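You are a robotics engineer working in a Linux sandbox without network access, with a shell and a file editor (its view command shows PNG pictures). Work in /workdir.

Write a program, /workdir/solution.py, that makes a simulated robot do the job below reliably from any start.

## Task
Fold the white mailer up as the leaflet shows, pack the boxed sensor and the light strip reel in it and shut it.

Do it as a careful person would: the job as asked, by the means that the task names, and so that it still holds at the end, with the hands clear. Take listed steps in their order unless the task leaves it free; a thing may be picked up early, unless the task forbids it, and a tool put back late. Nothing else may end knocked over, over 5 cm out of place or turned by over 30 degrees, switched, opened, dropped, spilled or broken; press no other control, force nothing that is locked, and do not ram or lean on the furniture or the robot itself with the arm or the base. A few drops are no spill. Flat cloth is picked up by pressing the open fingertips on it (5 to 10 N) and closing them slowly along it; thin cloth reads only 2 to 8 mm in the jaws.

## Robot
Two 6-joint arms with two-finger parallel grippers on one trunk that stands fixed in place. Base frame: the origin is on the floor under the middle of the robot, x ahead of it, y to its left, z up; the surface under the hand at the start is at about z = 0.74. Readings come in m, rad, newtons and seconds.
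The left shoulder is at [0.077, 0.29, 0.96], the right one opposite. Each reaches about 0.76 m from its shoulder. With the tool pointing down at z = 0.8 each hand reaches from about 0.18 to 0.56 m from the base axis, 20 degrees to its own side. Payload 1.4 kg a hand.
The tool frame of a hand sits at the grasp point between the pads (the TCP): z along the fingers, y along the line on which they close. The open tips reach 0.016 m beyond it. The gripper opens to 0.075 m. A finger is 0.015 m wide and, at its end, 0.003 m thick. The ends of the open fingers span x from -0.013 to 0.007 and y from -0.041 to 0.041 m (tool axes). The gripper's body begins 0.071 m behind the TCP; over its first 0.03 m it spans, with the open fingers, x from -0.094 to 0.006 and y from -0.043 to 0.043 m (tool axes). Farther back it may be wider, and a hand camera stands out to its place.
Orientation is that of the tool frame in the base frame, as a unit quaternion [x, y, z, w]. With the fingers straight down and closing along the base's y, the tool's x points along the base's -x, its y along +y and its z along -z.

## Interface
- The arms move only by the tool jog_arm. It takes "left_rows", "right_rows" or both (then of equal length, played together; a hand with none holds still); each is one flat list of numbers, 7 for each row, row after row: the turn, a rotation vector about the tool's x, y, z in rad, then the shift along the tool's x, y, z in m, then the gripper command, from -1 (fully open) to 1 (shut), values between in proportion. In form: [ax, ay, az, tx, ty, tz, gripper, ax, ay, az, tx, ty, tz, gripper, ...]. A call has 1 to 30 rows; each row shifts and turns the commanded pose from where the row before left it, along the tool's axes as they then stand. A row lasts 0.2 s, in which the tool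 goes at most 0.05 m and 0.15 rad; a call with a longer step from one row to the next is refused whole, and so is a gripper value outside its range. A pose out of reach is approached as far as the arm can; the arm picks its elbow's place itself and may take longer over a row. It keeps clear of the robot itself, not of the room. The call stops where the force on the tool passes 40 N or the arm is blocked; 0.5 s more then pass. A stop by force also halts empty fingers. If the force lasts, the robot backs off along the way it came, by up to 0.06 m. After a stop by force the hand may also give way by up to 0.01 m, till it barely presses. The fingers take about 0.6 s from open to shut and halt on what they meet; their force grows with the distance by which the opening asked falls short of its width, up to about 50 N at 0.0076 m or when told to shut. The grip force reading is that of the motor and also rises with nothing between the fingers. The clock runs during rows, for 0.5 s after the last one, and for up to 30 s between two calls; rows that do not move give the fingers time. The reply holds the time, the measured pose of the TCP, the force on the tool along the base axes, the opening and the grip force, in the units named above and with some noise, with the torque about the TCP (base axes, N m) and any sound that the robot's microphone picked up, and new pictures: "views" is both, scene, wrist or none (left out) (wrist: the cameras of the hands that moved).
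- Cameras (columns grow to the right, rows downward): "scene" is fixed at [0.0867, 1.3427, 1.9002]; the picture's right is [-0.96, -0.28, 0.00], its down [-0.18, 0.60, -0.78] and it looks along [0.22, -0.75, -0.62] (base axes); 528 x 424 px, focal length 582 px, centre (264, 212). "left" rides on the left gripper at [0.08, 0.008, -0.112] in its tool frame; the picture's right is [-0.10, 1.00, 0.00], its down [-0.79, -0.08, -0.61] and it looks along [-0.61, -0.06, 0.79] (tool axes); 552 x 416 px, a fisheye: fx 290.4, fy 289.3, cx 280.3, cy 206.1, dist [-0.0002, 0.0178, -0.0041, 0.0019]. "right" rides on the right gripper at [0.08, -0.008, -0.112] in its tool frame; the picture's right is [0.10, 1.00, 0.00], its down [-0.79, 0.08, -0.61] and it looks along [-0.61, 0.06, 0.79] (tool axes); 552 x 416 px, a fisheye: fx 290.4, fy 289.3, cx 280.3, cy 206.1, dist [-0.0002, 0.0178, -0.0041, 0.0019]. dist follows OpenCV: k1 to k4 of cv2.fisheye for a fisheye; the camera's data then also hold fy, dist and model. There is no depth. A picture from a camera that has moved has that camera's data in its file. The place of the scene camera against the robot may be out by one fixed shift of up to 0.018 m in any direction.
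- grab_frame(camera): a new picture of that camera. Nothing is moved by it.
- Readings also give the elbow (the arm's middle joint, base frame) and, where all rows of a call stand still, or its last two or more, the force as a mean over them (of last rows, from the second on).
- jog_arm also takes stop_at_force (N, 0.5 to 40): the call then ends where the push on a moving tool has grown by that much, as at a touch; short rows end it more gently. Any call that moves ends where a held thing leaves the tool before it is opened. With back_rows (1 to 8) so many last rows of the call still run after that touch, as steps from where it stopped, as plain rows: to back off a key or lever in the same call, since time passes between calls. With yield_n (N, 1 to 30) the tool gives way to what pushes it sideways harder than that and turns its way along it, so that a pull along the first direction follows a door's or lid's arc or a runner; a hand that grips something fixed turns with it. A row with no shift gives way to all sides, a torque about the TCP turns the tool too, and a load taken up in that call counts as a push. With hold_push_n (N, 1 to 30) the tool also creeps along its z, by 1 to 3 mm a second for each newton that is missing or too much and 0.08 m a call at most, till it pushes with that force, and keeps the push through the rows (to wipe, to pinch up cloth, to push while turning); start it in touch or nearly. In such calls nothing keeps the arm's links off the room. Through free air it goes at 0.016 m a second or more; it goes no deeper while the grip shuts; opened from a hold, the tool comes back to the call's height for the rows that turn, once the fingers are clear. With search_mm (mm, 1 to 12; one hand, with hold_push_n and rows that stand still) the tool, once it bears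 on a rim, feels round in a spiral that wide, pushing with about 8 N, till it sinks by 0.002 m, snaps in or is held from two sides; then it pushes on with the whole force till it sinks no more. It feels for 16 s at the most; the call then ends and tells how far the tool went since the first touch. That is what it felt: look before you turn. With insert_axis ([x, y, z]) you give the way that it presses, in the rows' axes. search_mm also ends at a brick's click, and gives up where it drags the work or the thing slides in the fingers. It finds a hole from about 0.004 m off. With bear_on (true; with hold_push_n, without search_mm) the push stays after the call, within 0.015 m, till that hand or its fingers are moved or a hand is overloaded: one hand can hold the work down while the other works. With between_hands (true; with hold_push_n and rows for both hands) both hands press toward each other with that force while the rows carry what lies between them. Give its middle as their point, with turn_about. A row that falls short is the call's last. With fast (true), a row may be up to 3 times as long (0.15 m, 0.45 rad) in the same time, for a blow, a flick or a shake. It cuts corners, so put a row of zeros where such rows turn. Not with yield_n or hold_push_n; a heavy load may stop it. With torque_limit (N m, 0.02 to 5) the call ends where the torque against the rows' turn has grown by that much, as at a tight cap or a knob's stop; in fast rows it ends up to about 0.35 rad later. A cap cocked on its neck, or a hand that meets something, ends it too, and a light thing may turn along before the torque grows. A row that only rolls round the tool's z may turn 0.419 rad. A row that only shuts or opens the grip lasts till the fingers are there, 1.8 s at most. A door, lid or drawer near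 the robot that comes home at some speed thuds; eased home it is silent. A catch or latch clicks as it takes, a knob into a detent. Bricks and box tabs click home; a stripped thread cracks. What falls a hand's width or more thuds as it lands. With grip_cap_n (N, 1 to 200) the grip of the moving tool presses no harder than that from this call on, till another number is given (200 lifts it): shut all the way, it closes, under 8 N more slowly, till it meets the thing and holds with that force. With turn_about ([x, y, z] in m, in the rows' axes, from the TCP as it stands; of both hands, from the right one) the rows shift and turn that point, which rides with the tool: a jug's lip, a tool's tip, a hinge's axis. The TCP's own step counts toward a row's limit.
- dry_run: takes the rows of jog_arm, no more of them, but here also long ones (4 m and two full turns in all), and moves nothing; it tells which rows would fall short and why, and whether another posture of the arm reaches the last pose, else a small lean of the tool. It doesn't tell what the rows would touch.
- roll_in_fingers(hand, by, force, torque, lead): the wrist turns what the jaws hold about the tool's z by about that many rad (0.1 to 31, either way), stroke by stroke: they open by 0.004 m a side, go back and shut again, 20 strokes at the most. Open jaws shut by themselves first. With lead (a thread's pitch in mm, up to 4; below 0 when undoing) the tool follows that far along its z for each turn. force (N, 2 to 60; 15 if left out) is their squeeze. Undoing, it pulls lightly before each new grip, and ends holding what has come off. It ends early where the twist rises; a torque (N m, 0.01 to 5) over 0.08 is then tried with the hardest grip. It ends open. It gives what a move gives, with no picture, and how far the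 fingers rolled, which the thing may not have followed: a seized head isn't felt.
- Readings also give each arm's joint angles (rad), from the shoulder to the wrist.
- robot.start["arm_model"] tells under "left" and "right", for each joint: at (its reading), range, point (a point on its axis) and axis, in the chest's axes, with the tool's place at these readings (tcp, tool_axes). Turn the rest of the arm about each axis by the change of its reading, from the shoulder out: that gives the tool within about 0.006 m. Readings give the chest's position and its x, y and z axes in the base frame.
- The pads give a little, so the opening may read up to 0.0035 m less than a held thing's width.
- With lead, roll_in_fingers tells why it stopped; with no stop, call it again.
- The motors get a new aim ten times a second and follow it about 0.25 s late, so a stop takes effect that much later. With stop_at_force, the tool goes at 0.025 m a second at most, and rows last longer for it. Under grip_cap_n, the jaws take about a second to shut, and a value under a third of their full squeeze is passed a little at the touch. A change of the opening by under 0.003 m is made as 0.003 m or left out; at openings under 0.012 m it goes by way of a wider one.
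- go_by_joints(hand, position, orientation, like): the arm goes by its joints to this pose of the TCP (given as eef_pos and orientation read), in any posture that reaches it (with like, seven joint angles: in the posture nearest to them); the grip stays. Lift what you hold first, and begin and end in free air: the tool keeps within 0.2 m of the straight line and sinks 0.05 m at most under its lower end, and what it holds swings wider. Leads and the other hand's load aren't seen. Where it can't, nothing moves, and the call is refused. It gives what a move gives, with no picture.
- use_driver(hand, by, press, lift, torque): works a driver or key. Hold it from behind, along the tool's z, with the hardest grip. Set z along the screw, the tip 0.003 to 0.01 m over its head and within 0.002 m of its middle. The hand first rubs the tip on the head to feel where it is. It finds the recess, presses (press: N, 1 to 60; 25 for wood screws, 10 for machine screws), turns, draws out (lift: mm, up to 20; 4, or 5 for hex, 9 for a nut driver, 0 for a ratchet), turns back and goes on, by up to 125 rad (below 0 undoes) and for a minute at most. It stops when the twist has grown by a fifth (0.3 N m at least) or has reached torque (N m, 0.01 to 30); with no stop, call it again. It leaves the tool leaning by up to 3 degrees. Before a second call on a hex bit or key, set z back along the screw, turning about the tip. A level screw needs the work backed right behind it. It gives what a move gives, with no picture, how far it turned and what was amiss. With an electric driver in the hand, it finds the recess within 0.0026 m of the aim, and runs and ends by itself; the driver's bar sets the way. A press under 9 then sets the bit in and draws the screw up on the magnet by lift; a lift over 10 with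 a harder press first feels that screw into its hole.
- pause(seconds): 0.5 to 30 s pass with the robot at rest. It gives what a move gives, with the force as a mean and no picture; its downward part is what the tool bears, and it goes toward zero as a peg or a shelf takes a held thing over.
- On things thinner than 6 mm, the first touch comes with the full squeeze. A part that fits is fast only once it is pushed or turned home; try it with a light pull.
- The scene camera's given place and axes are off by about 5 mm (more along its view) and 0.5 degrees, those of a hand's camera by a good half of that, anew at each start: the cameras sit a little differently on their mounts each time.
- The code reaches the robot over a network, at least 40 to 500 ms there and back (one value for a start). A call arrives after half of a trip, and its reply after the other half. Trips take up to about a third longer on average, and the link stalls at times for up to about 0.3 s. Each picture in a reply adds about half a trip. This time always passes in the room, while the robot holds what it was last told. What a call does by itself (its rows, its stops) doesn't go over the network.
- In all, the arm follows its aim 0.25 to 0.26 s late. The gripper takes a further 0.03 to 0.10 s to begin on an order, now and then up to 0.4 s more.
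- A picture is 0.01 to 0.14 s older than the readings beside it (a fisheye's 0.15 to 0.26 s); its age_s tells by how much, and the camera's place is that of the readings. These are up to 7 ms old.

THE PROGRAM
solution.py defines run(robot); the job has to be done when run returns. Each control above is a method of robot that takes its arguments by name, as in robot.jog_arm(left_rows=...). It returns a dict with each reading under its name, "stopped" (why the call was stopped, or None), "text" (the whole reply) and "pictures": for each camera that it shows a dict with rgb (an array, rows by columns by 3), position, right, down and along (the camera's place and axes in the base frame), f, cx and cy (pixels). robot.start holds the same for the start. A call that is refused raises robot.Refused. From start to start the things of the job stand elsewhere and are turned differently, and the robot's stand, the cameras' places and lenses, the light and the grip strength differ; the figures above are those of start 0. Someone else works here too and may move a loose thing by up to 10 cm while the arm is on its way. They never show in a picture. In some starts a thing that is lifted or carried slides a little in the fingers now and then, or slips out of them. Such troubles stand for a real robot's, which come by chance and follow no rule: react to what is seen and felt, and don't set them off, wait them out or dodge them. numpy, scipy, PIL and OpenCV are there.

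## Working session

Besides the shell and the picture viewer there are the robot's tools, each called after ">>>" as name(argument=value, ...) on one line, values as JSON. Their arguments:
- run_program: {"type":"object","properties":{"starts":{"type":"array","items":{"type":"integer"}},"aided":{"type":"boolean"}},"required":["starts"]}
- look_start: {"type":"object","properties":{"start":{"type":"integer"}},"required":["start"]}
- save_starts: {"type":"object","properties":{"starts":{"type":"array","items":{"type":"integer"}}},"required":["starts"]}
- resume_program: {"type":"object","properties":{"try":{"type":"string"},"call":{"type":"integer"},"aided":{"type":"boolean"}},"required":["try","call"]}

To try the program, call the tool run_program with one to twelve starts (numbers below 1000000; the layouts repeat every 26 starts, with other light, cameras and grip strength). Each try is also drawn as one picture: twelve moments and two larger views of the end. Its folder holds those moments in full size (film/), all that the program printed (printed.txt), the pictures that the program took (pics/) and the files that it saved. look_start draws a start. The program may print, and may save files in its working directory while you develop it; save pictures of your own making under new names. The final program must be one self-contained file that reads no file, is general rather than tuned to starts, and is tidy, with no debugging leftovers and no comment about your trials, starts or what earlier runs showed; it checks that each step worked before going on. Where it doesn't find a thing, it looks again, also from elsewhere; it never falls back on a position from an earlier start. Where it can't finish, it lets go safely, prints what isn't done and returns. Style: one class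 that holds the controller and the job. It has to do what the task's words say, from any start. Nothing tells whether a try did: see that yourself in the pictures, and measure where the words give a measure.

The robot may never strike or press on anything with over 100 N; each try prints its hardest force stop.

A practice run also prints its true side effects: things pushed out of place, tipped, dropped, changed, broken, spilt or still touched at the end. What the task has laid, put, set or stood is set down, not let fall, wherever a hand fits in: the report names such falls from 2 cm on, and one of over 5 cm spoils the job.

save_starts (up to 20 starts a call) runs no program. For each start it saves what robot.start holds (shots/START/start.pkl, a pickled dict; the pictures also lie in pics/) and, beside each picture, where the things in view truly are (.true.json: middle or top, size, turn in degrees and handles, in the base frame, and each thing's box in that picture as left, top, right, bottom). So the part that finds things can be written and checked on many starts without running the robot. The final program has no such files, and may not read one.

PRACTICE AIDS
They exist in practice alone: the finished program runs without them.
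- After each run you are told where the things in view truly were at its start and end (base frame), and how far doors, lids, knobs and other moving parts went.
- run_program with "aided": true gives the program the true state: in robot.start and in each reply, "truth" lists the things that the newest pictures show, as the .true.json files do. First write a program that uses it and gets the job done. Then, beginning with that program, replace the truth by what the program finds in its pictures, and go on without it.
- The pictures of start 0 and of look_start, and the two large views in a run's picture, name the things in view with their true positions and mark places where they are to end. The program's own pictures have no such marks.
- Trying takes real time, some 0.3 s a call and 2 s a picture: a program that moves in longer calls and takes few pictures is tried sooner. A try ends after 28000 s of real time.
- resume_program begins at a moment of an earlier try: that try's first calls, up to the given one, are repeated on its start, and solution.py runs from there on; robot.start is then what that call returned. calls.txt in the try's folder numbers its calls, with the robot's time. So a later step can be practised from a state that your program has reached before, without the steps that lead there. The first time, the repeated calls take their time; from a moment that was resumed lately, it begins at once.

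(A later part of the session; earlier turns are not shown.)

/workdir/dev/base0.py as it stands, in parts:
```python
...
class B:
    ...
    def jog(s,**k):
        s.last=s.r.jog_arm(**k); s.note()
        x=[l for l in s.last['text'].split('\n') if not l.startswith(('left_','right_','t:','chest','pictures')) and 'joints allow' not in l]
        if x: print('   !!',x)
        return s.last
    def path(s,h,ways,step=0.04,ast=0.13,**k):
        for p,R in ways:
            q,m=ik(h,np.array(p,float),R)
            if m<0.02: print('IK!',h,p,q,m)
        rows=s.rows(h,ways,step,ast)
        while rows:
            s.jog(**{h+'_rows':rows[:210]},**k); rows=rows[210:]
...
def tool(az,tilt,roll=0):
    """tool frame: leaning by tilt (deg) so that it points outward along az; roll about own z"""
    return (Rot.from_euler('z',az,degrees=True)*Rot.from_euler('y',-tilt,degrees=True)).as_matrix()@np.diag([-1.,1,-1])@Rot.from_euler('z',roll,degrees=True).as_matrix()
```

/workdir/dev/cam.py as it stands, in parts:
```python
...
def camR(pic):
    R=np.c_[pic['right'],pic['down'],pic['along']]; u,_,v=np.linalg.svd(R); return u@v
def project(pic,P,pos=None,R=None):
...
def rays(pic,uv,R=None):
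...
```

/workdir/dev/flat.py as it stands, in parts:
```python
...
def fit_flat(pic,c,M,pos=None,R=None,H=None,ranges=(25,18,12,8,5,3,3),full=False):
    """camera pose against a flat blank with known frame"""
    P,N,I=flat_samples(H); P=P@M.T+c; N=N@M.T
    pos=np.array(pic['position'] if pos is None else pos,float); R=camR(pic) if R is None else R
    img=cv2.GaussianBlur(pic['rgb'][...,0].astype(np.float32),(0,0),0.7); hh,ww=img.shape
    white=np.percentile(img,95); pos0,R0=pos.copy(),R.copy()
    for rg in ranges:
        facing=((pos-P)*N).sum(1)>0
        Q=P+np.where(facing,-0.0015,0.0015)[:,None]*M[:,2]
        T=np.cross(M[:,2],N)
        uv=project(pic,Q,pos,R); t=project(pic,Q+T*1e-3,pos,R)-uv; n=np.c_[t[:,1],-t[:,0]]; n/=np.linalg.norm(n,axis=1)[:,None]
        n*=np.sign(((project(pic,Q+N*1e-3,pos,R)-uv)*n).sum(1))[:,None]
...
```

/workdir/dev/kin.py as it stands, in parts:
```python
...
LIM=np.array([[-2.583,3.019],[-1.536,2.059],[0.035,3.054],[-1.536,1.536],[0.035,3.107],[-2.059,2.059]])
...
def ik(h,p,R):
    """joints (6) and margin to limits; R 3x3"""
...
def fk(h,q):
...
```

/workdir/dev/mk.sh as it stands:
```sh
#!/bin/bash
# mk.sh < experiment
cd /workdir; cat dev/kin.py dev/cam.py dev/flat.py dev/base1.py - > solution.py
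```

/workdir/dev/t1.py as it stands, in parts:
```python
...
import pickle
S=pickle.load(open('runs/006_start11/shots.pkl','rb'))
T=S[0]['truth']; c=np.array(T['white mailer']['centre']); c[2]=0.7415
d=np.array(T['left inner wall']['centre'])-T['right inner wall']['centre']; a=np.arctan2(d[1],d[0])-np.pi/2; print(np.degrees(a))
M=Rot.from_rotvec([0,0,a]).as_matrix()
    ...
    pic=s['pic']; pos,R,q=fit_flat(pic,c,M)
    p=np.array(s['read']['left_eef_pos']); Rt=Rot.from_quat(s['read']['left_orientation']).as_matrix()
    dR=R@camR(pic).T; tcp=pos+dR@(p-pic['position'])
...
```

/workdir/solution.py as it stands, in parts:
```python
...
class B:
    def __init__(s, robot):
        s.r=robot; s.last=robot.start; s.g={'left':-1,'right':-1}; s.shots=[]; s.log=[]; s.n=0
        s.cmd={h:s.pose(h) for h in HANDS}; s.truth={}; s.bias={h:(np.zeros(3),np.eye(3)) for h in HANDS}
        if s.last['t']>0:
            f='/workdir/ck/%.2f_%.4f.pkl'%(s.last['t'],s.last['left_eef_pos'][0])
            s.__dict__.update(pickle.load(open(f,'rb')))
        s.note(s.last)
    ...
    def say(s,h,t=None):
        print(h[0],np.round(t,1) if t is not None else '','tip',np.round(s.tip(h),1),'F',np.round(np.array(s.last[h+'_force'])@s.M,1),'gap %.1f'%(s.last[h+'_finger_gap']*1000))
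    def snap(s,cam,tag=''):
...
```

```bash
cd /workdir; cat > dev/lag.py <<'E'
import sys; exec(open('dev/kin.py').read())
import pickle,glob,cv2
L=pickle.load(open(glob.glob('runs/%s*'%sys.argv[1])[0]+'/log.pkl','rb'))
for h in ('left',):
    qp=None
    for r,c in L[8:]:
        q=np.array(r[h+'_joint angles'])[[0,1,3,4,5,6]]; qc=ik(h,*c[h])[0]
        if qp is not None: print('%.1f'%r['t'],' | '.join('%5.0f %4.0f'%(a,b) for a,b in zip((q-qp)*1000,(qc-q)*1000)))
        qp=q
E
python3 dev/lag.py 008 | head -70
```

```text
23.5   -11  -10 |   -81  -21 |   178   16 |  -145  -34 |     7    9 |   -35  -20
24.8     4   -1 |   -13  -18 |     0  -19 |    47   18 |   -47  -17 |    86   11
26.0   101    4 |   106   19 |  -249  -23 |   176   36 |    50   18 |     5  -14
27.2   -61  -10 |     3   -1 |   -18  -17 |   -31  -23 |   -26  -22 |   -49  -17
28.2    -2   -8 |     0   -1 |    -3  -14 |    -6  -17 |    -7  -15 |    -5  -12
29.4   -38   -9 |    35   13 |    59    9 |  -158  -16 |     0   -9 |    17   14
30.6   -34  -11 |     0   -1 |  -113  -10 |   204   32 |    54   17 |    -3  -16
31.8   109    8 |   -43  -31 |   214   31 |  -121  -43 |    61   18 |    85   27
33.1   -20   -5 |     5   15 |   -23   -3 |   -78  -27 |     9    9 |  -117  -19
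34.1     0   -5 |     0   15 |     0   -3 |    -7  -20 |     2    7 |   -10   -9
35.3  -122   -7 |    12   24 |  -130  -19 |   157   31 |  -149  -30 |   -77  -19
36.5   168    2 |   -54   -7 |   209    5 |  -117  -31 |    86   23 |   227   33
37.7   -98  -10 |   -28  -16 |    65   13 |  -134  -27 |   -19  -23 |  -187  -40
38.9   -63   -6 |    98   29 |  -168  -21 |    73   19 |   -91  -21 |   -63  -11
39.8     0   -6 |     2   27 |    -2  -19 |    14    5 |    -7  -14 |    -5   -6
41.0    74    8 |  -109  -15 |    60   11 |    63   20 |    75   23 |   115   29
42.2    50    4 |   -15  -18 |    19    9 |   -54  -19 |   -12  -19 |    14  -13
43.4   -36   -7 |    14   23 |    10    7 |    36   21 |    61   20 |   -31  -16
44.6    36    4 |   -32  -15 |    23   14 |   -14  -17 |    14    7 |   129   25
45.6     0    4 |     0  -15 |     0   14 |    -1  -16 |     0    7 |    14   11
46.8   -91  -11 |   191   19 |  -222  -20 |   103   30 |   -82  -28 |   -47  -23
48.0    51    6 |   -55  -20 |    68   18 |   -32  -22 |    63   20 |   -49  -16
49.1    -7  -10 |    35   24 |   -83  -23 |    94   31 |     7  -12 |   -66  -19
50.3   -21   -9 |   -76  -18 |    94   10 |   -47  -18 |   -41  -16 |    29   12
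51.3     0   -9 |    -2  -16 |     3    7 |   -10   -8 |    -5  -11 |     7    5
52.5    21    4 |     0  -18 |     4    5 |     2   19 |     9    7 |    -1   -7
53.7   -24   -4 |     2    4 |     0    8 |   -21  -18 |     0   -3 |     1    8
54.9    -7   -4 |     0    6 |    -2  -22 |    12   17 |     0   -5 |    -8  -10
56.1    33   11 |    -2   -1 |     2    7 |    -2  -18 |     0   -0 |     5   11
57.0     3    8 |     0   -1 |     0    7 |     0  -18 |     0   -0 |     2    9
58.2    -7   -5 |     0   -1 |   -16  -18 |     7   11 |    -2  -12 |    -2   -8
59.4   -28   -4 |     0  -16 |     2    5 |     4    2 |     0  -11 |   -30  -16
60.6    20    7 |     0   -3 |    54    7 |   -37  -14 |     2   -1 |    54   20
61.8   -20   -9 |    -5  -16 |   -16  -26 |    26   19 |   -14  -19 |    -5  -18
62.8     0   -9 |    -2  -14 |    -3  -23 |     9   10 |    -3  -16 |    -5  -13
64.0    39    5 |     2   11 |   -19  -19 |     5   12 |    17   15 |     2   -3
65.2    -7   -3 |    -2  -15 |     0    9 |     5  -13 |    -4  -15 |     0   -5
66.5    -9   -8 |     2   11 |     1   12 |   -49  -17 |   -12  -15 |   -21  -11
67.9     4    2 |     1   24 |   -29  -23 |    51   15 |     2   11 |     1   13
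68.9     0    2 |     0   24 |    -2  -21 |     5   10 |     0   11 |     2   11
70.1     8    9 |    -1   18 |    33    9 |   -15  -23 |    16   16 |    14   11
71.3    18    4 |     0   -1 |    -5  -23 |     7    9 |    12    8 |     0   -3
72.5    -7   -7 |   -16  -16 |    26   12 |    -2  -11 |     0    1 |    21   12
73.7   -21   -9 |    -4  -14 |    47   12 |   -68  -22 |   -23  -17 |   -37  -18
74.6    -2   -7 |     0  -14 |     2   10 |    -6  -16 |    -5  -12 |    -7  -11
75.8    11    5 |     0  -13 |    -4  -22 |     9   14 |    19   14 |    23   13
77.0     1   10 |    -1  -15 |     4   15 |    -2  -15 |    12   14 |     4   -5
78.2    16    6 |    12   20 |   -59  -15 |    30   20 |     4    8 |    10   14
79.4   -14  -11 |     2   -1 |     0   -1 |    11    5 |    -7  -15 |    -7  -13
80.4     0  -11 |     0   -1 |     0   -1 |     0    5 |    -4  -11 |    -3  -10
81.5     0   -6 |     0   -4 |     0   10 |     0  -22 |     0  -11 |     1   10
82.7     0   -3 |     1   14 |    -9  -17 |     3    7 |     2   -0 |     0   11
83.9   -14  -10 |    -1    1 |    21   12 |   -16  -16 |    -7  -20 |   -12  -12
85.3     0   -8 |     0   -2 |     0  -16 |     0    8 |    -2  -11 |    -2   -4
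86.3     0   -8 |     0   -2 |     0  -16 |     4    4 |     0  -11 |     0   -4
87.5     5    6 |     0  -16 |     7   10 |    -5  -13 |     2   -5 |     2   10
88.7    -3   -3 |     0   -7 |     0   -9 |     0   -3 |    -2  -13 |     0    3
89.8    -2    1 |     0   -9 |     0   10 |     0  -13 |     2    3 |    -2   -2
91.0     5    2 |     0    5 |     0  -27 |     0   12 |     0   -6 |     2    8
92.0     0    2 |     0    5 |    -2  -25 |     0   12 |     0   -6 |     0    8
93.2    -5   -4 |     0    3 |     0   -1 |     0  -13 |    -2  -15 |     5    8
94.4     0   -1 |     0    3 |     0  -10 |     0    0 |     2   -1 |     0    8
95.6     5   10 |     0   10 |     0  -10 |     0    1 |     0   -0 |     0    5
96.8    -5   -4 |     0   -3 |     0  -15 |     1   10 |    -2   -6 |     0    3
97.8     0   -4 |     0   -3 |     0  -15 |     2    8 |     0   -6 |     0    3
99.0     4    2 |     0    6 |     0  -20 |     0    6 |     0  -12 |     2    3
100.1     1    4 |     0    0 |     0   -4 |    -2   -3 |     0   -8 |     0   13
101.3     0    6 |    -2  -11 |     0   15 |    -1  -25 |     0   -3 |     5    9
102.5    -5   -1 |     2   -4 |     0   -9 |    -4    3 |    -7   -8 |   -10   -9
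103.5     0   -1 |     0   -4 |    -2   -7 |     0    3 |    -1   -7 |    -2   -7
```

```bash
cd /workdir; cat > dev/stiff.py <<'E'
import sys; exec(open('dev/kin.py').read())
import pickle,glob,cv2
L=pickle.load(open(glob.glob('runs/%s*'%sys.argv[1])[0]+'/log.pkl','rb'))
for h in ('left','right'):
    X=[];Y=[]
    for r,c in L[9:]:
        q=np.array(r[h+'_joint angles'])[[0,1,3,4,5,6]]; qc=ik(h,*c[h])[0]
        p,R,P,A=fk(h,q); tau=(np.cross(A,p-P)*r[h+'_force']).sum(1)+A@r[h+'_wrist_torque']
        X.append(qc-q);Y.append(tau)
    X=np.array(X);Y=np.array(Y)
    for j in range(6):
        k=np.polyfit(X[:,j],Y[:,j],1); print(h,j,k,np.std(Y[:,j]-np.polyval(k,X[:,j])),np.percentile(X[:,j],[10,90]))
E
python3 dev/stiff.py 008
```

```text
left 0 [-14.7638  -0.016 ] 0.1841492990784806 [-0.0097  0.0069]
left 1 [8.4495 0.0962] 0.33217770866649277 [-0.0163  0.0216]
left 2 [-41.6377  -0.1312] 0.4038237406146495 [-0.0227  0.013 ]
left 3 [13.7208  0.0116] 0.3852623542338101 [-0.0228  0.0195]
left 4 [1.5706 0.0034] 0.09523543844775045 [-0.0182  0.0156]
left 5 [-2.232 -0.001] 0.034072765893496816 [-0.0178  0.0131]
right 0 [-12.8231   1.3901] 0.15877016376129688 [0.1027 0.1152]
right 1 [ 9.4659 -1.2974] 0.25558476115304707 [0.1255 0.1582]
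right 2 [-30.9476  -3.9365] 0.3286201893078817 [-0.1563 -0.1071]
right 3 [9.7193 0.2682] 0.3307718331624088 [-0.0424  0.0109]
right 4 [1.1507 0.0042] 0.10144067571386182 [-0.0138  0.0135]
right 5 [-1.9033 -0.018 ] 0.03771374474507198 [-0.0242  0.0075]
```

```bash
cd /workdir; cat > dev/base1.py <<'E'
import pickle, time, os, glob
HANDS=('left','right')
TIP=np.array([0.001,0,0.016])
KP=np.array([80,80,80,10,10,10.])
def rv(R): return Rot.from_matrix(R).as_rotvec()
def rm(v): return Rot.from_rotvec(v).as_matrix()
def tool(az,tilt,roll=0):
    """tool frame: leaning by tilt (deg) so that it points outward along az; roll about own z"""
    return (Rot.from_euler('z',az,degrees=True)*Rot.from_euler('y',-tilt,degrees=True)).as_matrix()@np.diag([-1.,1,-1])@Rot.from_euler('z',roll,degrees=True).as_matrix()
def find_tip(pic,uv):
    img=pic['rgb'].astype(np.float32).mean(2); k=4; a=np.arange(-14,14,1/k)
    g=np.stack(np.meshgrid(uv[0]+a,uv[1]+a),-1); v=cv2.remap(img,g[...,0].astype(np.float32),g[...,1].astype(np.float32),cv2.INTER_CUBIC)
    lo,hi=np.percentile(v,2),np.percentile(v,70); m=(v<(lo+hi)/2).astype(np.uint8)
    n,lab=cv2.connectedComponents(m); ids=lab[-1][lab[-1]>0]
    if not len(ids): return None
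    pts=g[lab==np.bincount(ids).argmax()]; top=pts[:,1].min()
    return pts[pts[:,1]<top+3].mean(0)
class B:
    def __init__(s, robot):
        s.r=robot; s.last=robot.start; s.g={'left':-1,'right':-1}; s.shots=[]; s.log=[]; s.n=0
        s.cmd={h:s.pose(h) for h in HANDS}; s.want=dict(s.cmd); s.truth={}; s.bias={h:(np.zeros(3),np.eye(3)) for h in HANDS}
        s.band={h:np.array([[-8,-16,-20,-15,-12,-10],[8,20,12,15,12,10]])/1000 for h in HANDS}
        s.dir={h:np.zeros(6,int) for h in HANDS}; s.camoff={h:np.zeros(3) for h in HANDS}; s.F={h:np.zeros(3) for h in HANDS}; s.Rw={}; s.pt={h:TIP for h in HANDS}
        if s.last['t']>0:
            f='/workdir/ck/%.2f_%.4f.pkl'%(s.last['t'],s.last['left_eef_pos'][0])
            s.__dict__.update(pickle.load(open(f,'rb')))
        s.note(s.last)
    def ck(s,name=''):
        s.last=s.r.pause(seconds=0.5); s.n+=1
        os.makedirs('/workdir/ck',exist_ok=True)
        pickle.dump({k:v for k,v in s.__dict__.items() if k not in('r','last','shots','log')},open('/workdir/ck/%.2f_%.4f.pkl'%(s.last['t'],s.last['left_eef_pos'][0]),'wb'))
        print('CK',name,s.n,s.last['t'])
    def note(s,r):
        s.fresh=[]
        for t in r.get('truth',[]) or []:
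            n=t['name'].replace('white mailer ',''); s.truth[n]=t; s.fresh.append(n)
    def pose(s,h):
        return np.array(s.last[h+'_eef_pos']), Rot.from_quat(s.last[h+'_orientation']).as_matrix()
    def q(s,h): return np.array(s.last[h+'_joint angles'])[[0,1,3,4,5,6]]
    def est(s,h):
        p,R=s.pose(h); dp,dR=s.bias[h]; return p+dp,R@dR
    def tip(s,h):
        p,R=s.est(h); return (p+R@s.pt[h]-s.c)@s.M*1000
    def rows(s,h,ways,step=0.035,ast=0.11,F=None):
        p,R=s.want[h]; out=[]; q0=s.q(h); pts=[]
        for p1,R1 in ways:
            p1=np.array(p1,float); v=rv(R.T@R1)
            n=int(max(1,np.ceil(np.linalg.norm(p1-p)/step),np.ceil(np.linalg.norm(v)/ast)))
            pts+=[(p+(p1-p)*i/n,R@rm(v*i/n)) for i in range(1,n+1)]; p,R=p1,R1
        F0=s.F[h]; F=F0 if F is None else np.array(F,float); s.F[h]=F
        if F0.any() or F.any(): q0=ik(h,*s.want[h])[0]
        s.want[h]=(p,R); worst=9
        for i,(p,R) in enumerate(pts):
            q,m=ik(h,p,R); worst=min(worst,m)
            s.dir[h]=np.where(q-q0>0.001,1,np.where(q-q0<-0.001,0,s.dir[h])); q0=np.where(abs(q-q0)>0.001,q,q0)
            pf,Rf,P,A=fk(h,q); f=F0+(F-F0)*(i+1)/len(pts)
            qc=q+s.band[h][s.dir[h],range(6)]+np.cross(A,pf+Rf@s.pt[h]-P)@f/KP
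            pc,Rc,_,_=fk(h,np.clip(qc,LIM[:,0]+0.005,LIM[:,1]-0.005)); pc=pc+p-pf; p0,R0=s.cmd[h]; v=rv(R0.T@Rc)
            n=int(max(1,np.ceil(np.linalg.norm(pc-p0)/0.049),np.ceil(np.linalg.norm(v)/0.148)))
            for k in range(n): out.append([*(v/n),*((pc-p0)/n@(R0@rm(v*k/n))),s.g[h]])
            s.cmd[h]=(pc,Rc)
        if worst<0.02: print('IK!',h,p,q,worst)
        return out
    def jog(s,rows,hold=0,**k):
        n=max(len(r) for r in rows.values())+hold
        rows={h:r+[[0,0,0,0,0,0,s.g[h]]]*(n-len(r)) for h,r in rows.items()}
        for i in range(0,n,30):
            s.last=s.r.jog_arm(**{h+'_rows':[float(x) for x in np.ravel(r[i:i+30])] for h,r in rows.items()},**k); s.n+=1
            s.log.append(({k:v for k,v in s.last.items() if k not in('pictures','truth')},dict(s.cmd)))
            x=[l for l in s.last['text'].split('\n') if not l.startswith(('left_','right_','t:','chest','pictures')) and 'joints allow' not in l]
            if x: print('   !!',x)
    def go(s,h,p,R=None,**k):
        s.jog({h:s.rows(h,[(p,s.want[h][1] if R is None else R)])},**k)
    def learn(s,h,q0):
        q=s.q(h); lag=ik(h,*s.cmd[h])[0]-q
        for j in range(6):
            d=s.dir[h][j]; sg=2*d-1
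            if (q[j]-q0[j])*sg>0.0015: s.band[h][d,j]+=0.6*(lag[j]-s.band[h][d,j])
            elif (ik(h,*s.want[h])[0][j]-q[j])*sg>0.002: s.band[h][d,j]+=sg*0.002
    def settle(s,h,tol=1.2,n=4):
        for i in range(n):
            p,R=s.pose(h); pw,Rw=s.want[h]
            if np.linalg.norm(p+R@s.pt[h]-pw-Rw@s.pt[h])<tol/1000: break
            q0=s.q(h); s.jog({h:s.rows(h,[s.want[h]])},hold=2); s.learn(h,q0)
    def read_of(s,h,tip,R):
        R=s.M@R; p=s.c+s.M@np.array(tip,float)/1000-R@s.pt[h]; dp,dR=s.bias[h]
        return p-dp,R@dR.T
    def plan(s,h,tips,R=None,F=None,step=35,ast=0.11):
        if np.ndim(tips)==1: tips=[tips]
        if R is None: R=s.Rw[h]
        Rs=R if np.ndim(R)==3 else [R]*len(tips); s.Rw[h]=Rs[-1]
        return s.rows(h,[s.read_of(h,t,Q) for t,Q in zip(tips,Rs)],step/1000,ast,None if F is None else s.M@F)
    def to(s,h,tips,R=None,F=None,step=35,ast=0.11,say=True,fine=0,hold=2,**k):
        q0=s.q(h); s.jog({h:s.plan(h,tips,R,F,step,ast)},hold,**k)
        if fine: s.learn(h,q0); s.settle(h,n=fine-1)
        if say: s.say(h,np.reshape(tips,(-1,3))[-1])
    def say(s,h,t=None):
        print(h[0],np.round(t).astype(int) if t is not None else '','tip',np.round(s.tip(h),1),'F',np.round(np.array(s.last[h+'_force'])@s.M,1),'g%.1f'%(s.last[h+'_finger_gap']*1000) if s.g[h]<1 or s.last[h+'_finger_gap']>0.0005 else '')
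    def grip(s,h,g,n=4,**k):
        s.g[h]=g; s.jog({h:[]},n,**k)
    def snap(s,cam,tag=''):
        r=s.r.grab_frame(camera=cam); s.note(r)
        s.shots.append(dict(tag=tag,cam=cam,pic=r['pictures'][cam],read={k:v for k,v in s.last.items() if k not in('pictures',)},truth=dict(s.truth),fresh=s.fresh,cmd=dict(s.cmd),bias=dict(s.bias),camoff=dict(s.camoff),c=getattr(s,'c',None),M=getattr(s,'M',None)))
        return r['pictures'][cam]
    def angles(s,tag='',cams=('scene',)):
        fr=set()
        for c in cams: s.snap(c,tag); fr|=set(s.fresh)
        m=s.truth['white mailer']
        print('   ',tag,' '.join('%s=%d'%(SHORT[n],round(s.truth[n]['now'])) for n in sorted(fr) if abs(s.truth[n].get('now',0))>0.7),np.round((np.array(m['centre'])-s.c)@s.M*1000),m['yaw'],m['tilt'])
    def calib(s,h):
        pic=s.snap(h,'calib'); p,R=s.pose(h); g=s.last[h+'_finger_gap']/2+0.001
        T=np.array([[0.007,-g,0.015],[0.007,g,0.015]])@R.T+p
        uv=[find_tip(pic,u) for u in project(pic,T)]; d=rays(pic,np.array(uv))
        A=[np.eye(3)-np.outer(x,x) for x in d]; pos=np.linalg.solve(sum(A),sum(a@t for a,t in zip(A,T)))
        s.camoff[h]=(pos-pic['position'])@R; print('calib',h,np.round(s.camoff[h]*1000,1))
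    def look(s,h):
        pic=s.snap(h,'look'); p,R=s.pose(h); pe,Re=s.est(h); D=Re@R.T; arm=pic['position']+R@s.camoff[h]-p
        pos,Rc,q=fit_flat(pic,s.c+[0,0,0.0015],s.M,pe+D@arm,D@camR(pic))
        D=Rc@camR(pic).T; tcp=pos-D@arm
        s.bias[h]=(tcp-p,R.T@D@R); print('look',h,q[0],'%.2f'%q[1],np.round((tcp-p)*1000,1),np.round(np.degrees(rv(s.bias[h][1])),1))
    def save(s): pickle.dump(s.shots,open('shots.pkl','wb')); pickle.dump(s.log,open('log.pkl','wb'))
    def mframe(s):
        m=s.truth['white mailer']; a=np.radians(m['yaw']+90)
        s.c=np.array(m['centre']); s.c[2]=0.74; s.M=rm([0,0,a])
SHORT={'front wall':'F','back wall':'B','lid':'LID','tuck flap':'TUCK'}
for a in HANDS:
    for n,k in (('front ear','fe'),('back ear','be'),('outer wall','o'),('wall top','t'),('inner wall','i'),('lid wing','w')): SHORT[a+' '+n]=a[0].upper()+k
def run(robot):
    b=B(robot)
    try: exp(b)
    finally: b.save()
E
dev/mk.sh <<'E'
def exp(b):
    b.mframe()
    b.go('left',[0.3,0.3,0.95])
    b.to('right',[-30,-40,60],tool(50,15),fine=2); b.calib('right'); b.g['right']=1
    b.to('right',[20,-65,15],tool(60,25),fine=3); b.look('right')
    b.to('right',[20,-65,10],fine=3)
    b.to('right',[20,-65,5],fine=3)
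    b.to('right',[20,-65,3],fine=1)
    for f in (2,4,8,12,6): b.to('right',[20,-65,3],F=[0,0,-f],hold=3)
    b.look('right')
    b.to('left',[-60,100,60],tool(-50,15),fine=2); b.calib('left'); b.g['left']=1
    b.to('left',[-130,50,15],tool(-30,15),fine=3); b.look('left')
    b.to('left',[-127,50,5],fine=3)
    b.to('left',[-127,50,0],F=[0,0,-1])
    b.ck()
    b.to('left',[-119,50,0],F=[0,0,-1],step=2)
    b.to('left',[-119,50,0],F=[1,0,-1],step=2)
    b.to('left',[-119,50,0],F=[2,0,-1],step=2)
    b.angles('push',('scene','left'))
    for z in (2,7,12,20):
        b.to('left',[-119,50,z],F=[2,0,0],step=2); b.angles('z%d'%z)
    b.snap('left')
E
```

```text
(no output)
```

>>> run_program(starts=[0], aided=true)

```text
start 0: the program ran to its end; ended at 68 s after 46 calls; force stops 0; side effects: kit mailer is still touched; picture: runs/009_start0/film.png
truly, at the start (base frame, m): white mailer middle [0.457, 0.024, 0.741], turned -88.0 degrees; boxed sensor middle [0.363, 0.357, 0.749], turned 161.0 degrees; white mailer inside top [0.461, 0.024, 0.743], turned -88.0 degrees; light strip reel middle [0.363, -0.216, 0.748], turned 54.0 degrees; white mailer left front ear middle [0.366, 0.135, 0.741], turned to -0.0 degrees (shut 90.0, open 0.0); white mailer front wall middle [0.369, 0.02, 0.741], turned to 0.0 degrees (shut 90.0, open 0.0); white mailer left outer wall middle [0.452, 0.148, 0.741], turned to -0.0 degrees (shut 90.0, open 0.0); white mailer left wall top middle [0.451, 0.183, 0.741], turned to 0.0 degrees (shut 90.0, open 0.0); white mailer left inner wall middle [0.449, 0.218, 0.741], turned to 0.0 degrees (shut 90.0, open 0.0); white mailer left back ear middle [0.539, 0.142, 0.741], turned to 0.0 degrees (shut 90.0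, open 0.0); white mailer right front ear middle [0.375, -0.095, 0.741], turned to -0.0 degrees (shut 90.0, open 0.0); white mailer back wall middle [0.545, 0.027, 0.741], turned to -0.0 degrees (shut 90.0, open 0.0); white mailer right outer wall middle [0.462, -0.101, 0.741], turned to -0.0 degrees (shut 90.0, open 0.0); white mailer right wall top middle [0.463, -0.136, 0.741], turned to 0.0 degrees (shut 90.0, open 0.0); white mailer left lid wing middle [0.628, 0.136, 0.741], turned to 0.0 degrees (shut 90.0, open 0.0); white mailer right back ear middle [0.548, -0.088, 0.741], turned to 0.0 degrees (shut 90.0, open 0.0)
truly, at the end (base frame, m): white mailer middle [0.457, 0.025, 0.741], turned -88.0 degrees; boxed sensor middle [0.363, 0.357, 0.749], turned 161.0 degrees; white mailer inside top [0.461, 0.025, 0.743], turned -88.0 degrees; light strip reel middle [0.363, -0.216, 0.748], turned 54.0 degrees; white mailer right outer wall middle [0.462, -0.1, 0.741], turned to 0.0 degrees (shut 90.0, open 0.0); white mailer front wall middle [0.37, 0.022, 0.742], turned to 0.0 degrees (shut 90.0, open 0.0); white mailer left front ear middle [0.366, 0.137, 0.742], turned to 0.0 degrees (shut 90.0, open 0.0); white mailer right back ear middle [0.548, -0.087, 0.742], turned to 0.0 degrees (shut 90.0, open 0.0); white mailer right wall top middle [0.463, -0.135, 0.741], turned to -0.0 degrees (shut 90.0, open 0.0); white mailer back wall middle [0.545, 0.028, 0.741], turned to 0.0 degrees (shut 90.0, open 0.0); white mailer right front ear middle [0.375, -0.093, 0.742], turned to 0.0 degrees (shut 90.0, open 0.0); white mailer right inner wall middle [0.464, -0.169, 0.742], turned to -0.0 degrees (shut 90.0, open 0.0); white mailer left outer wall middle [0.453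, 0.15, 0.741], turned to -0.0 degrees (shut 90.0, open 0.0); white mailer right lid wing middle [0.636, -0.074, 0.741], turned to 0.0 degrees (shut 90.0, open 0.0); white mailer left wall top middle [0.451, 0.185, 0.741], turned to -0.0 degrees (shut 90.0, open 0.0); white mailer lid middle [0.632, 0.031, 0.741], turned to -0.0 degrees (shut 90.0, open 0.0)
truly, parts that move: white mailer left front ear turns from 90 (shut) to 0 (open) degrees: -0 at the start, -0 to -0 on the way, 0 at the end; white mailer front wall turns from 90 (shut) to 0 (open) degrees: 0 at the start, 0 to 0 on the way, 0 at the end; white mailer left outer wall turns from 90 (shut) to 0 (open) degrees: -0 at the start, -0 to -0 on the way, -0 at the end; white mailer left wall top turns from 90 (shut) to 0 (open) degrees: 0 at the start, 0 to 0 on the way, -0 at the end; white mailer left inner wall turns from 90 (shut) to 0 (open) degrees: 0 at the start, 0 to 0 on the way, 0 at the end; white mailer left back ear turns from 90 (shut) to 0 (open) degrees: 0 at the start, 0 to 0 on the way, 0 at the end; white mailer right front ear turns from 90 (shut) to 0 (open) degrees: -0 at the start, -0 to -0 on the way, 0 at the end; white mailer back wall turns from 90 (shut) to 0 (open) degrees: -0 at the start, -0 to -0 on the way, 0 at the end
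r [-30 -40  60] tip [-30.  -43.4  60.9] F [-0.5  0.4  0.6] g75.1
calib right [ 0.7 -0.   3.6]
r [ 20 -65  15] tip [ 21.3 -64.6  14.3] F [-0.7 -0.1 -0.4] 
look right 216 0.26 [ 2.  -9.9 -3.4] [ 0.2  3.6 -0.3]
r [ 20 -65  10] tip [ 20.  -64.9   8.8] F [-0.7  0.   1.6] 
r [ 20 -65   5] tip [ 19.8 -64.8   7.3] F [-1.9 -1.3  5.6] 
r [ 20 -65   3] tip [ 19.7 -64.7   7. ] F [-3.8 -0.8  5.7] 
r [ 20 -65   3] tip [ 19.7 -64.7   6.9] F [-1.8 -1.   7.7] 
r [ 20 -65   3] tip [ 18.7 -64.7   5.8] F [-3.  -1.5 10.5] 
r [ 20 -65   3] tip [ 18.6 -65.1   4.9] F [-0.3 -0.7 13.4] 
r [ 20 -65   3] tip [ 18.2 -66.1   3.6] F [-1.2 -1.4 17.5] 
r [ 20 -65   3] tip [ 19.5 -66.1   5.2] F [-3.2 -2.5 13. ] 
look right 194 0.22 [ 1.8 -9.5 -1.1] [-0.1  3.1 -0.6]
l [-60 100  60] tip [-59.6  99.1  58. ] F [ 1.3 -1.9 -0.6] g75.1
calib left [ 3.1  3.  -1.8]
l [-130   50   15] tip [-130.9   50.4   13.9] F [-0.7  0.7 -2.3] 
look left 236 0.42 [ 2.7  5.9 -0.4] [-2.6  1.3  1. ]
l [-127   50    5] tip [-128.    50.1    4.5] F [0.2 1.5 1.2] 
l [-127   50    0] tip [-128.1   50.3    2.2] F [-0.8  0.8  7. ] 
CK  27 50.3
l [-119   50    0] tip [-126.3   52.2    2.1] F [-3.5  1.1  3.4] 
l [-119   50    0] tip [-125.8   52.5    2. ] F [-4.6  2.3  4.3] 
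l [-119   50    0] tip [-125.3   52.4    2.3] F [-4.   2.6  3.8] 
    push  [0. 1. 1.] -88.0 0
l [-119   50    2] tip [-120.6   51.     4.3] F [-1.8 -0.2 -0.2] 
    z2  [0. 1. 1.] -88.0 0
l [-119   50    7] tip [-113.    47.5    9.3] F [-0.4  0.8 -0.7] 
    z7  [0. 1. 1.] -88.0 0
l [-119   50   12] tip [-110.    45.8   14.7] F [-0.1 -0.5 -2.8] 
    z12  [0. 1. 1.] -88.0 0
l [-119   50   20] tip [-107.9   44.3   23.3] F [-0.1 -0.6 -2. ] 
    z20  [0. 1. 1.] -88.0 0
```

```bash
cd /workdir; dev/mk.sh <<'E'
def exp(b):
    b.to('left',[-127,50,2.5],F=[0,0,0],step=2)
    b.to('left',[-122,50,2.5],F=[3,0,0],step=2)
    b.to('left',[-122,50,2.5],F=[5,0,0],step=2)
    b.angles('push',('scene','left'))
    for z in (4,7,12,20):
        b.to('left',[-122,50,z],F=[4,0,0],step=2); b.angles('z%d'%z)
    b.snap('left'); b.ck()
E
cat runs/009_start0/calls.txt | sed -n 25,29p
```

```text
25 40.8 s jog_arm
26 42.2 s jog_arm
27 43.7 s jog_arm
28 44.1 s grab_frame
29 45.9 s jog_arm
```

>>> resume_program(try="009_start0", call=27, aided=true)

```text
start 0: the program crashed; ended at 44 s after 0 calls; force stops 0; side effects: kit mailer is still touched; picture: runs/010_start0/film.png
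truly, at the start (base frame, m): white mailer middle [0.457, 0.024, 0.741], turned -88.0 degrees; boxed sensor middle [0.363, 0.357, 0.749], turned 161.0 degrees; white mailer inside top [0.461, 0.024, 0.743], turned -88.0 degrees; light strip reel middle [0.363, -0.216, 0.748], turned 54.0 degrees; white mailer left front ear middle [0.366, 0.135, 0.741], turned to -0.0 degrees (shut 90.0, open 0.0); white mailer front wall middle [0.369, 0.02, 0.741], turned to 0.0 degrees (shut 90.0, open 0.0); white mailer left outer wall middle [0.452, 0.148, 0.741], turned to -0.0 degrees (shut 90.0, open 0.0); white mailer left wall top middle [0.451, 0.183, 0.741], turned to 0.0 degrees (shut 90.0, open 0.0); white mailer left inner wall middle [0.449, 0.218, 0.741], turned to 0.0 degrees (shut 90.0, open 0.0); white mailer left back ear middle [0.539, 0.142, 0.741], turned to 0.0 degrees (shut 90.0, open 0.0); white mailer right front ear middle [0.375, -0.095, 0.741], turned to -0.0 degrees (shut 90.0, open 0.0); white mailer back wall middle [0.545, 0.027, 0.741], turned to -0.0 degrees (shut 90.0, open 0.0); white mailer right outer wall middle [0.462, -0.101, 0.741], turned to -0.0 degrees (shut 90.0, open 0.0); white mailer right wall top middle [0.463, -0.136, 0.741], turned to 0.0 degrees (shut 90.0, open 0.0); white mailer left lid wing middle [0.628, 0.136, 0.741], turned to 0.0 degrees (shut 90.0, open 0.0); white mailer right back ear middle [0.548, -0.088, 0.741], turned to 0.0 degrees (shut 90.0, open 0.0)
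truly, at the end (base frame, m): white mailer middle [0.457, 0.025, 0.741], turned -88.0 degrees; boxed sensor middle [0.363, 0.357, 0.749], turned 161.0 degrees; white mailer inside top [0.461, 0.025, 0.743], turned -88.0 degrees; light strip reel middle [0.363, -0.216, 0.748], turned 54.0 degrees; white mailer right outer wall middle [0.462, -0.1, 0.742], turned to 0.0 degrees (shut 90.0, open 0.0); white mailer left front ear middle [0.366, 0.137, 0.742], turned to 0.0 degrees (shut 90.0, open 0.0); white mailer front wall middle [0.369, 0.022, 0.742], turned to 0.0 degrees (shut 90.0, open 0.0); white mailer right back ear middle [0.548, -0.087, 0.742], turned to 0.0 degrees (shut 90.0, open 0.0); white mailer right wall top middle [0.463, -0.135, 0.742], turned to -0.0 degrees (shut 90.0, open 0.0); white mailer back wall middle [0.545, 0.028, 0.741], turned to 0.0 degrees (shut 90.0, open 0.0); white mailer right front ear middle [0.375, -0.093, 0.742], turned to 0.0 degrees (shut 90.0, open 0.0); white mailer right inner wall middle [0.464, -0.169, 0.742], turned to -0.0 degrees (shut 90.0, open 0.0); white mailer left outer wall middle [0.452, 0.15, 0.741], turned to -0.0 degrees (shut 90.0, open 0.0); white mailer right lid wing middle [0.636, -0.074, 0.742], turned to 0.0 degrees (shut 90.0, open 0.0); white mailer left wall top middle [0.451, 0.185, 0.741], turned to 0.0 degrees (shut 90.0, open 0.0); white mailer lid middle [0.631, 0.031, 0.741], turned to -0.0 degrees (shut 90.0, open 0.0)
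truly, parts that move: white mailer left front ear turns from 90 (shut) to 0 (open) degrees: -0 at the start, -0 to -0 on the way, 0 at the end; white mailer front wall turns from 90 (shut) to 0 (open) degrees: 0 at the start, 0 to 0 on the way, 0 at the end; white mailer left outer wall turns from 90 (shut) to 0 (open) degrees: -0 at the start, -0 to -0 on the way, -0 at the end; white mailer left wall top turns from 90 (shut) to 0 (open) degrees: 0 at the start, 0 to 0 on the way, 0 at the end; white mailer left inner wall turns from 90 (shut) to 0 (open) degrees: 0 at the start, 0 to 0 on the way, 0 at the end; white mailer left back ear turns from 90 (shut) to 0 (open) degrees: 0 at the start, 0 to 0 on the way, 0 at the end; white mailer right front ear turns from 90 (shut) to 0 (open) degrees: -0 at the start, -0 to -0 on the way, 0 at the end; white mailer back wall turns from 90 (shut) to 0 (open) degrees: -0 at the start, -0 to -0 on the way, 0 at the end
Traceback (most recent call last):
  File "solution.py", line 258, in run
    b=B(robot)
  File "solution.py", line 155, in __init__
    s.__dict__.update(pickle.load(open(f,'rb')))
                                  ~~~~^^^^^^^^
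FileNotFoundError: [Errno 2] No such file or directory: '/workdir/ck/43.70_0.3215.pkl'
```

```bash
cd /workdir; ls ck; grep -n pause runs/009_start0/calls.txt; sed -i 's/r=s.r.grab_frame(camera=cam); s.note(r)/r=s.r.grab_frame(camera=cam); s.note(r); s.n+=1/' dev/base1.py; dev/mk.sh <<'E'
def exp(b):
    b.n+=5
    b.to('left',[-127,50,2.5],F=[0,0,0],step=2)
    b.to('left',[-122,50,2.5],F=[3,0,0],step=2)
    b.to('left',[-122,50,2.5],F=[5,0,0],step=2)
    b.angles('push',('scene','left'))
    for z in (4,7,12,20):
        b.to('left',[-122,50,z],F=[4,0,0],step=2); b.angles('z%d'%z)
    b.snap('left'); b.ck()
E
```

```text
22.10_0.2726.pkl
50.30_0.3217.pkl
32:32 50.3 s pause
```

>>> resume_program(try="009_start0", call=32, aided=true)

```text
start 0: the program crashed; ended at 50 s after 0 calls; force stops 0; side effects: kit mailer is still touched; picture: runs/011_start0/film.png
truly, at the start (base frame, m): white mailer middle [0.457, 0.024, 0.741], turned -88.0 degrees; boxed sensor middle [0.363, 0.357, 0.749], turned 161.0 degrees; white mailer inside top [0.461, 0.024, 0.743], turned -88.0 degrees; light strip reel middle [0.363, -0.216, 0.748], turned 54.0 degrees; white mailer left front ear middle [0.366, 0.135, 0.741], turned to -0.0 degrees (shut 90.0, open 0.0); white mailer front wall middle [0.369, 0.02, 0.741], turned to 0.0 degrees (shut 90.0, open 0.0); white mailer left outer wall middle [0.452, 0.148, 0.741], turned to -0.0 degrees (shut 90.0, open 0.0); white mailer left wall top middle [0.451, 0.183, 0.741], turned to 0.0 degrees (shut 90.0, open 0.0); white mailer left inner wall middle [0.449, 0.218, 0.741], turned to 0.0 degrees (shut 90.0, open 0.0); white mailer left back ear middle [0.539, 0.142, 0.741], turned to 0.0 degrees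 (shut 90.0, open 0.0); white mailer right front ear middle [0.375, -0.095, 0.741], turned to -0.0 degrees (shut 90.0, open 0.0); white mailer back wall middle [0.545, 0.027, 0.741], turned to -0.0 degrees (shut 90.0, open 0.0); white mailer right outer wall middle [0.462, -0.101, 0.741], turned to -0.0 degrees (shut 90.0, open 0.0); white mailer right wall top middle [0.463, -0.136, 0.741], turned to 0.0 degrees (shut 90.0, open 0.0); white mailer left lid wing middle [0.628, 0.136, 0.741], turned to 0.0 degrees (shut 90.0, open 0.0); white mailer right back ear middle [0.548, -0.088, 0.741], turned to 0.0 degrees (shut 90.0, open 0.0)
truly, at the end (base frame, m): white mailer middle [0.457, 0.025, 0.741], turned -88.0 degrees; boxed sensor middle [0.363, 0.357, 0.749], turned 161.0 degrees; white mailer inside top [0.461, 0.025, 0.743], turned -88.0 degrees; light strip reel middle [0.363, -0.216, 0.748], turned 54.0 degrees; white mailer right outer wall middle [0.462, -0.1, 0.741], turned to 0.0 degrees (shut 90.0, open 0.0); white mailer front wall middle [0.369, 0.022, 0.742], turned to 0.0 degrees (shut 90.0, open 0.0); white mailer left front ear middle [0.366, 0.137, 0.742], turned to 0.0 degrees (shut 90.0, open 0.0); white mailer right back ear middle [0.548, -0.087, 0.742], turned to 0.0 degrees (shut 90.0, open 0.0); white mailer right wall top middle [0.463, -0.135, 0.742], turned to -0.0 degrees (shut 90.0, open 0.0); white mailer back wall middle [0.545, 0.028, 0.741], turned to 0.0 degrees (shut 90.0, open 0.0); white mailer right front ear middle [0.375, -0.093, 0.742], turned to 0.0 degrees (shut 90.0, open 0.0); white mailer right inner wall middle [0.464, -0.169, 0.742], turned to -0.0 degrees (shut 90.0, open 0.0); white mailer left outer wall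 middle [0.452, 0.15, 0.741], turned to -0.0 degrees (shut 90.0, open 0.0); white mailer right lid wing middle [0.636, -0.074, 0.742], turned to 0.0 degrees (shut 90.0, open 0.0); white mailer left wall top middle [0.451, 0.185, 0.741], turned to 0.0 degrees (shut 90.0, open 0.0); white mailer lid middle [0.631, 0.031, 0.741], turned to -0.0 degrees (shut 90.0, open 0.0)
truly, parts that move: white mailer left front ear turns from 90 (shut) to 0 (open) degrees: -0 at the start, -0 to -0 on the way, 0 at the end; white mailer front wall turns from 90 (shut) to 0 (open) degrees: 0 at the start, 0 to 0 on the way, 0 at the end; white mailer left outer wall turns from 90 (shut) to 0 (open) degrees: -0 at the start, -0 to -0 on the way, -0 at the end; white mailer left wall top turns from 90 (shut) to 0 (open) degrees: 0 at the start, 0 to 0 on the way, 0 at the end; white mailer left inner wall turns from 90 (shut) to 0 (open) degrees: 0 at the start, 0 to 0 on the way, 0 at the end; white mailer left back ear turns from 90 (shut) to 0 (open) degrees: 0 at the start, 0 to 0 on the way, 0 at the end; white mailer right front ear turns from 90 (shut) to 0 (open) degrees: -0 at the start, -0 to -0 on the way, 0 at the end; white mailer back wall turns from 90 (shut) to 0 (open) degrees: -0 at the start, -0 to -0 on the way, 0 at the end
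Traceback (most recent call last):
  File "solution.py", line 258, in run
    b=B(robot)
  File "solution.py", line 155, in __init__
    s.__dict__.update(pickle.load(open(f,'rb')))
                                  ~~~~^^^^^^^^
FileNotFoundError: [Errno 2] No such file or directory: '/workdir/ck/50.30_0.3216.pkl'
```

```bash
cd /workdir; python3 - <<'E'
s=open('dev/base1.py').read()
s=s.replace("""f='/workdir/ck/%.2f_%.4f.pkl'%(s.last['t'],s.last['left_eef_pos'][0])
""","""f=min(glob.glob('/workdir/ck/*.pkl'),key=lambda f:(round(abs(float(f[12:].split('_')[0])-s.last['t'])*0.01+abs(float(f[12:-4].split('_')[1])-s.last['left_eef_pos'][0]),3),-os.path.getmtime(f))); print(f)
""")
open('dev/base1.py','w').write(s)
E
dev/mk.sh <<'E'
def exp(b):
    b.n+=5
    b.to('left',[-127,50,2.5],F=[0,0,0],step=2)
    b.to('left',[-122,50,2.5],F=[3,0,0],step=2)
    b.to('left',[-122,50,2.5],F=[5,0,0],step=2)
    b.angles('push',('scene','left'))
    for z in (4,7,12,20):
        b.to('left',[-122,50,z],F=[4,0,0],step=2); b.angles('z%d'%z)
    b.snap('left'); b.ck()
E
```

```text
(no output)
```

>>> resume_program(try="009_start0", call=32, aided=true)

```text
start 0: the program ran to its end; ended at 69 s after 15 calls; force stops 0; side effects: kit mailer is still touched; picture: runs/012_start0/film.png
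truly, at the start (base frame, m): white mailer middle [0.457, 0.024, 0.741], turned -88.0 degrees; boxed sensor middle [0.363, 0.357, 0.749], turned 161.0 degrees; white mailer inside top [0.461, 0.024, 0.743], turned -88.0 degrees; light strip reel middle [0.363, -0.216, 0.748], turned 54.0 degrees; white mailer left front ear middle [0.366, 0.135, 0.741], turned to -0.0 degrees (shut 90.0, open 0.0); white mailer front wall middle [0.369, 0.02, 0.741], turned to 0.0 degrees (shut 90.0, open 0.0); white mailer left outer wall middle [0.452, 0.148, 0.741], turned to -0.0 degrees (shut 90.0, open 0.0); white mailer left wall top middle [0.451, 0.183, 0.741], turned to 0.0 degrees (shut 90.0, open 0.0); white mailer left inner wall middle [0.449, 0.218, 0.741], turned to 0.0 degrees (shut 90.0, open 0.0); white mailer left back ear middle [0.539, 0.142, 0.741], turned to 0.0 degrees (shut 90.0, open 0.0); white mailer right front ear middle [0.375, -0.095, 0.741], turned to -0.0 degrees (shut 90.0, open 0.0); white mailer back wall middle [0.545, 0.027, 0.741], turned to -0.0 degrees (shut 90.0, open 0.0); white mailer right outer wall middle [0.462, -0.101, 0.741], turned to -0.0 degrees (shut 90.0, open 0.0); white mailer right wall top middle [0.463, -0.136, 0.741], turned to 0.0 degrees (shut 90.0, open 0.0); white mailer left lid wing middle [0.628, 0.136, 0.741], turned to 0.0 degrees (shut 90.0, open 0.0); white mailer right back ear middle [0.548, -0.088, 0.741], turned to 0.0 degrees (shut 90.0, open 0.0)
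truly, at the end (base frame, m): white mailer middle [0.457, 0.025, 0.741], turned -88.0 degrees; boxed sensor middle [0.363, 0.357, 0.749], turned 161.0 degrees; white mailer inside top [0.461, 0.025, 0.743], turned -88.0 degrees; light strip reel middle [0.363, -0.216, 0.748], turned 54.0 degrees; white mailer front wall middle [0.37, 0.022, 0.742], turned to 0.0 degrees (shut 90.0, open 0.0); white mailer right outer wall middle [0.462, -0.1, 0.741], turned to 0.0 degrees (shut 90.0, open 0.0); white mailer left front ear middle [0.366, 0.137, 0.742], turned to 0.0 degrees (shut 90.0, open 0.0); white mailer right back ear middle [0.548, -0.087, 0.742], turned to 0.0 degrees (shut 90.0, open 0.0); white mailer right wall top middle [0.463, -0.135, 0.741], turned to -0.0 degrees (shut 90.0, open 0.0); white mailer back wall middle [0.545, 0.028, 0.741], turned to 0.0 degrees (shut 90.0, open 0.0); white mailer right front ear middle [0.375, -0.093, 0.742], turned to 0.0 degrees (shut 90.0, open 0.0); white mailer right inner wall middle [0.464, -0.169, 0.742], turned to -0.0 degrees (shut 90.0, open 0.0); white mailer left outer wall middle [0.453, 0.15, 0.741], turned to -0.0 degrees (shut 90.0, open 0.0); white mailer left wall top middle [0.451, 0.185, 0.741], turned to -0.0 degrees (shut 90.0, open 0.0); white mailer right lid wing middle [0.636, -0.074, 0.741], turned to 0.0 degrees (shut 90.0, open 0.0); white mailer lid middle [0.632, 0.031, 0.741], turned to -0.0 degrees (shut 90.0, open 0.0)
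truly, parts that move: white mailer left front ear turns from 90 (shut) to 0 (open) degrees: -0 at the start, -0 to -0 on the way, 0 at the end; white mailer front wall turns from 90 (shut) to 0 (open) degrees: 0 at the start, 0 to 0 on the way, 0 at the end; white mailer left outer wall turns from 90 (shut) to 0 (open) degrees: -0 at the start, -0 to -0 on the way, -0 at the end; white mailer left wall top turns from 90 (shut) to 0 (open) degrees: 0 at the start, 0 to 0 on the way, -0 at the end; white mailer left inner wall turns from 90 (shut) to 0 (open) degrees: 0 at the start, 0 to 0 on the way, 0 at the end; white mailer left back ear turns from 90 (shut) to 0 (open) degrees: 0 at the start, 0 to 0 on the way, 0 at the end; white mailer right front ear turns from 90 (shut) to 0 (open) degrees: -0 at the start, -0 to -0 on the way, 0 at the end; white mailer back wall turns from 90 (shut) to 0 (open) degrees: -0 at the start, -0 to -0 on the way, 0 at the end
/workdir/ck/50.30_0.3217.pkl
l [-127   50    2] tip [-128.4   50.     3.6] F [-0.2 -0.2 -1.3] 
l [-122   50    2] tip [-108.1   45.9    9.1] F [-2.   1.2  1. ] 
l [-122   50    2] tip [-94.6  42.8  12.9] F [-2.   0.8 -0.2] 
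    push  [0. 1. 1.] -88.0 0
l [-122   50    4] tip [-94.   41.9  14.4] F [ 0.1  0.7 -1. ] 
    z4  [0. 1. 1.] -88.0 0
l [-122   50    7] tip [-93.3  41.4  15.5] F [ 0.5  0.4 -0.7] 
    z7  [0. 1. 1.] -88.0 0
l [-122   50   12] tip [-93.1  41.4  21.1] F [-0.6  0.  -1.9] 
    z12  [0. 1. 1.] -88.0 0
l [-122   50   20] tip [-94.1  42.8  28.2] F [-1.5  0.3 -1.4] 
    z20  [0. 1. 1.] -88.0 0
CK  47 68.4
```

```bash
cd /workdir; cat >> dev/base1.py <<'E'
def ry(a): return Rot.from_euler('y',a,degrees=True).as_matrix()
def rx(a): return Rot.from_euler('x',a,degrees=True).as_matrix()
def rz(a): return Rot.from_euler('z',a,degrees=True).as_matrix()
E
dev/mk.sh <<'E'
def exp(b):
    b.to('left',[-120,60,40],F=[0,0,0])
    b.to('right',[20,-65,20],F=[0,0,0])
    b.to('right',[35,-75,15],ry(-5)@tool(60,30),fine=2); b.to('right',[35,-75,5],F=[0,0,-8])
    b.g['left']=-1; R=ry(-10)@tool(-90,10); b.pt['left']=np.array([0.005,-0.0375,0.016])
    print(R[:,1])
    b.to('left',[-128,65,20],R,fine=2); b.look('left')
    b.to('left',[-125,65,5],fine=3)
    b.to('left',[-125,65,0],step=2)
    b.ck()
    for x in (-119,-110,-100): b.to('left',[x,65,0.5],step=3)
    b.angles('push',('left',))
    for z in (3,7,12,20):
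        b.to('left',[-100,65,z],step=2); b.angles('z%d'%z,('left',))
    b.ck()
E
```

```text
(no output)
```

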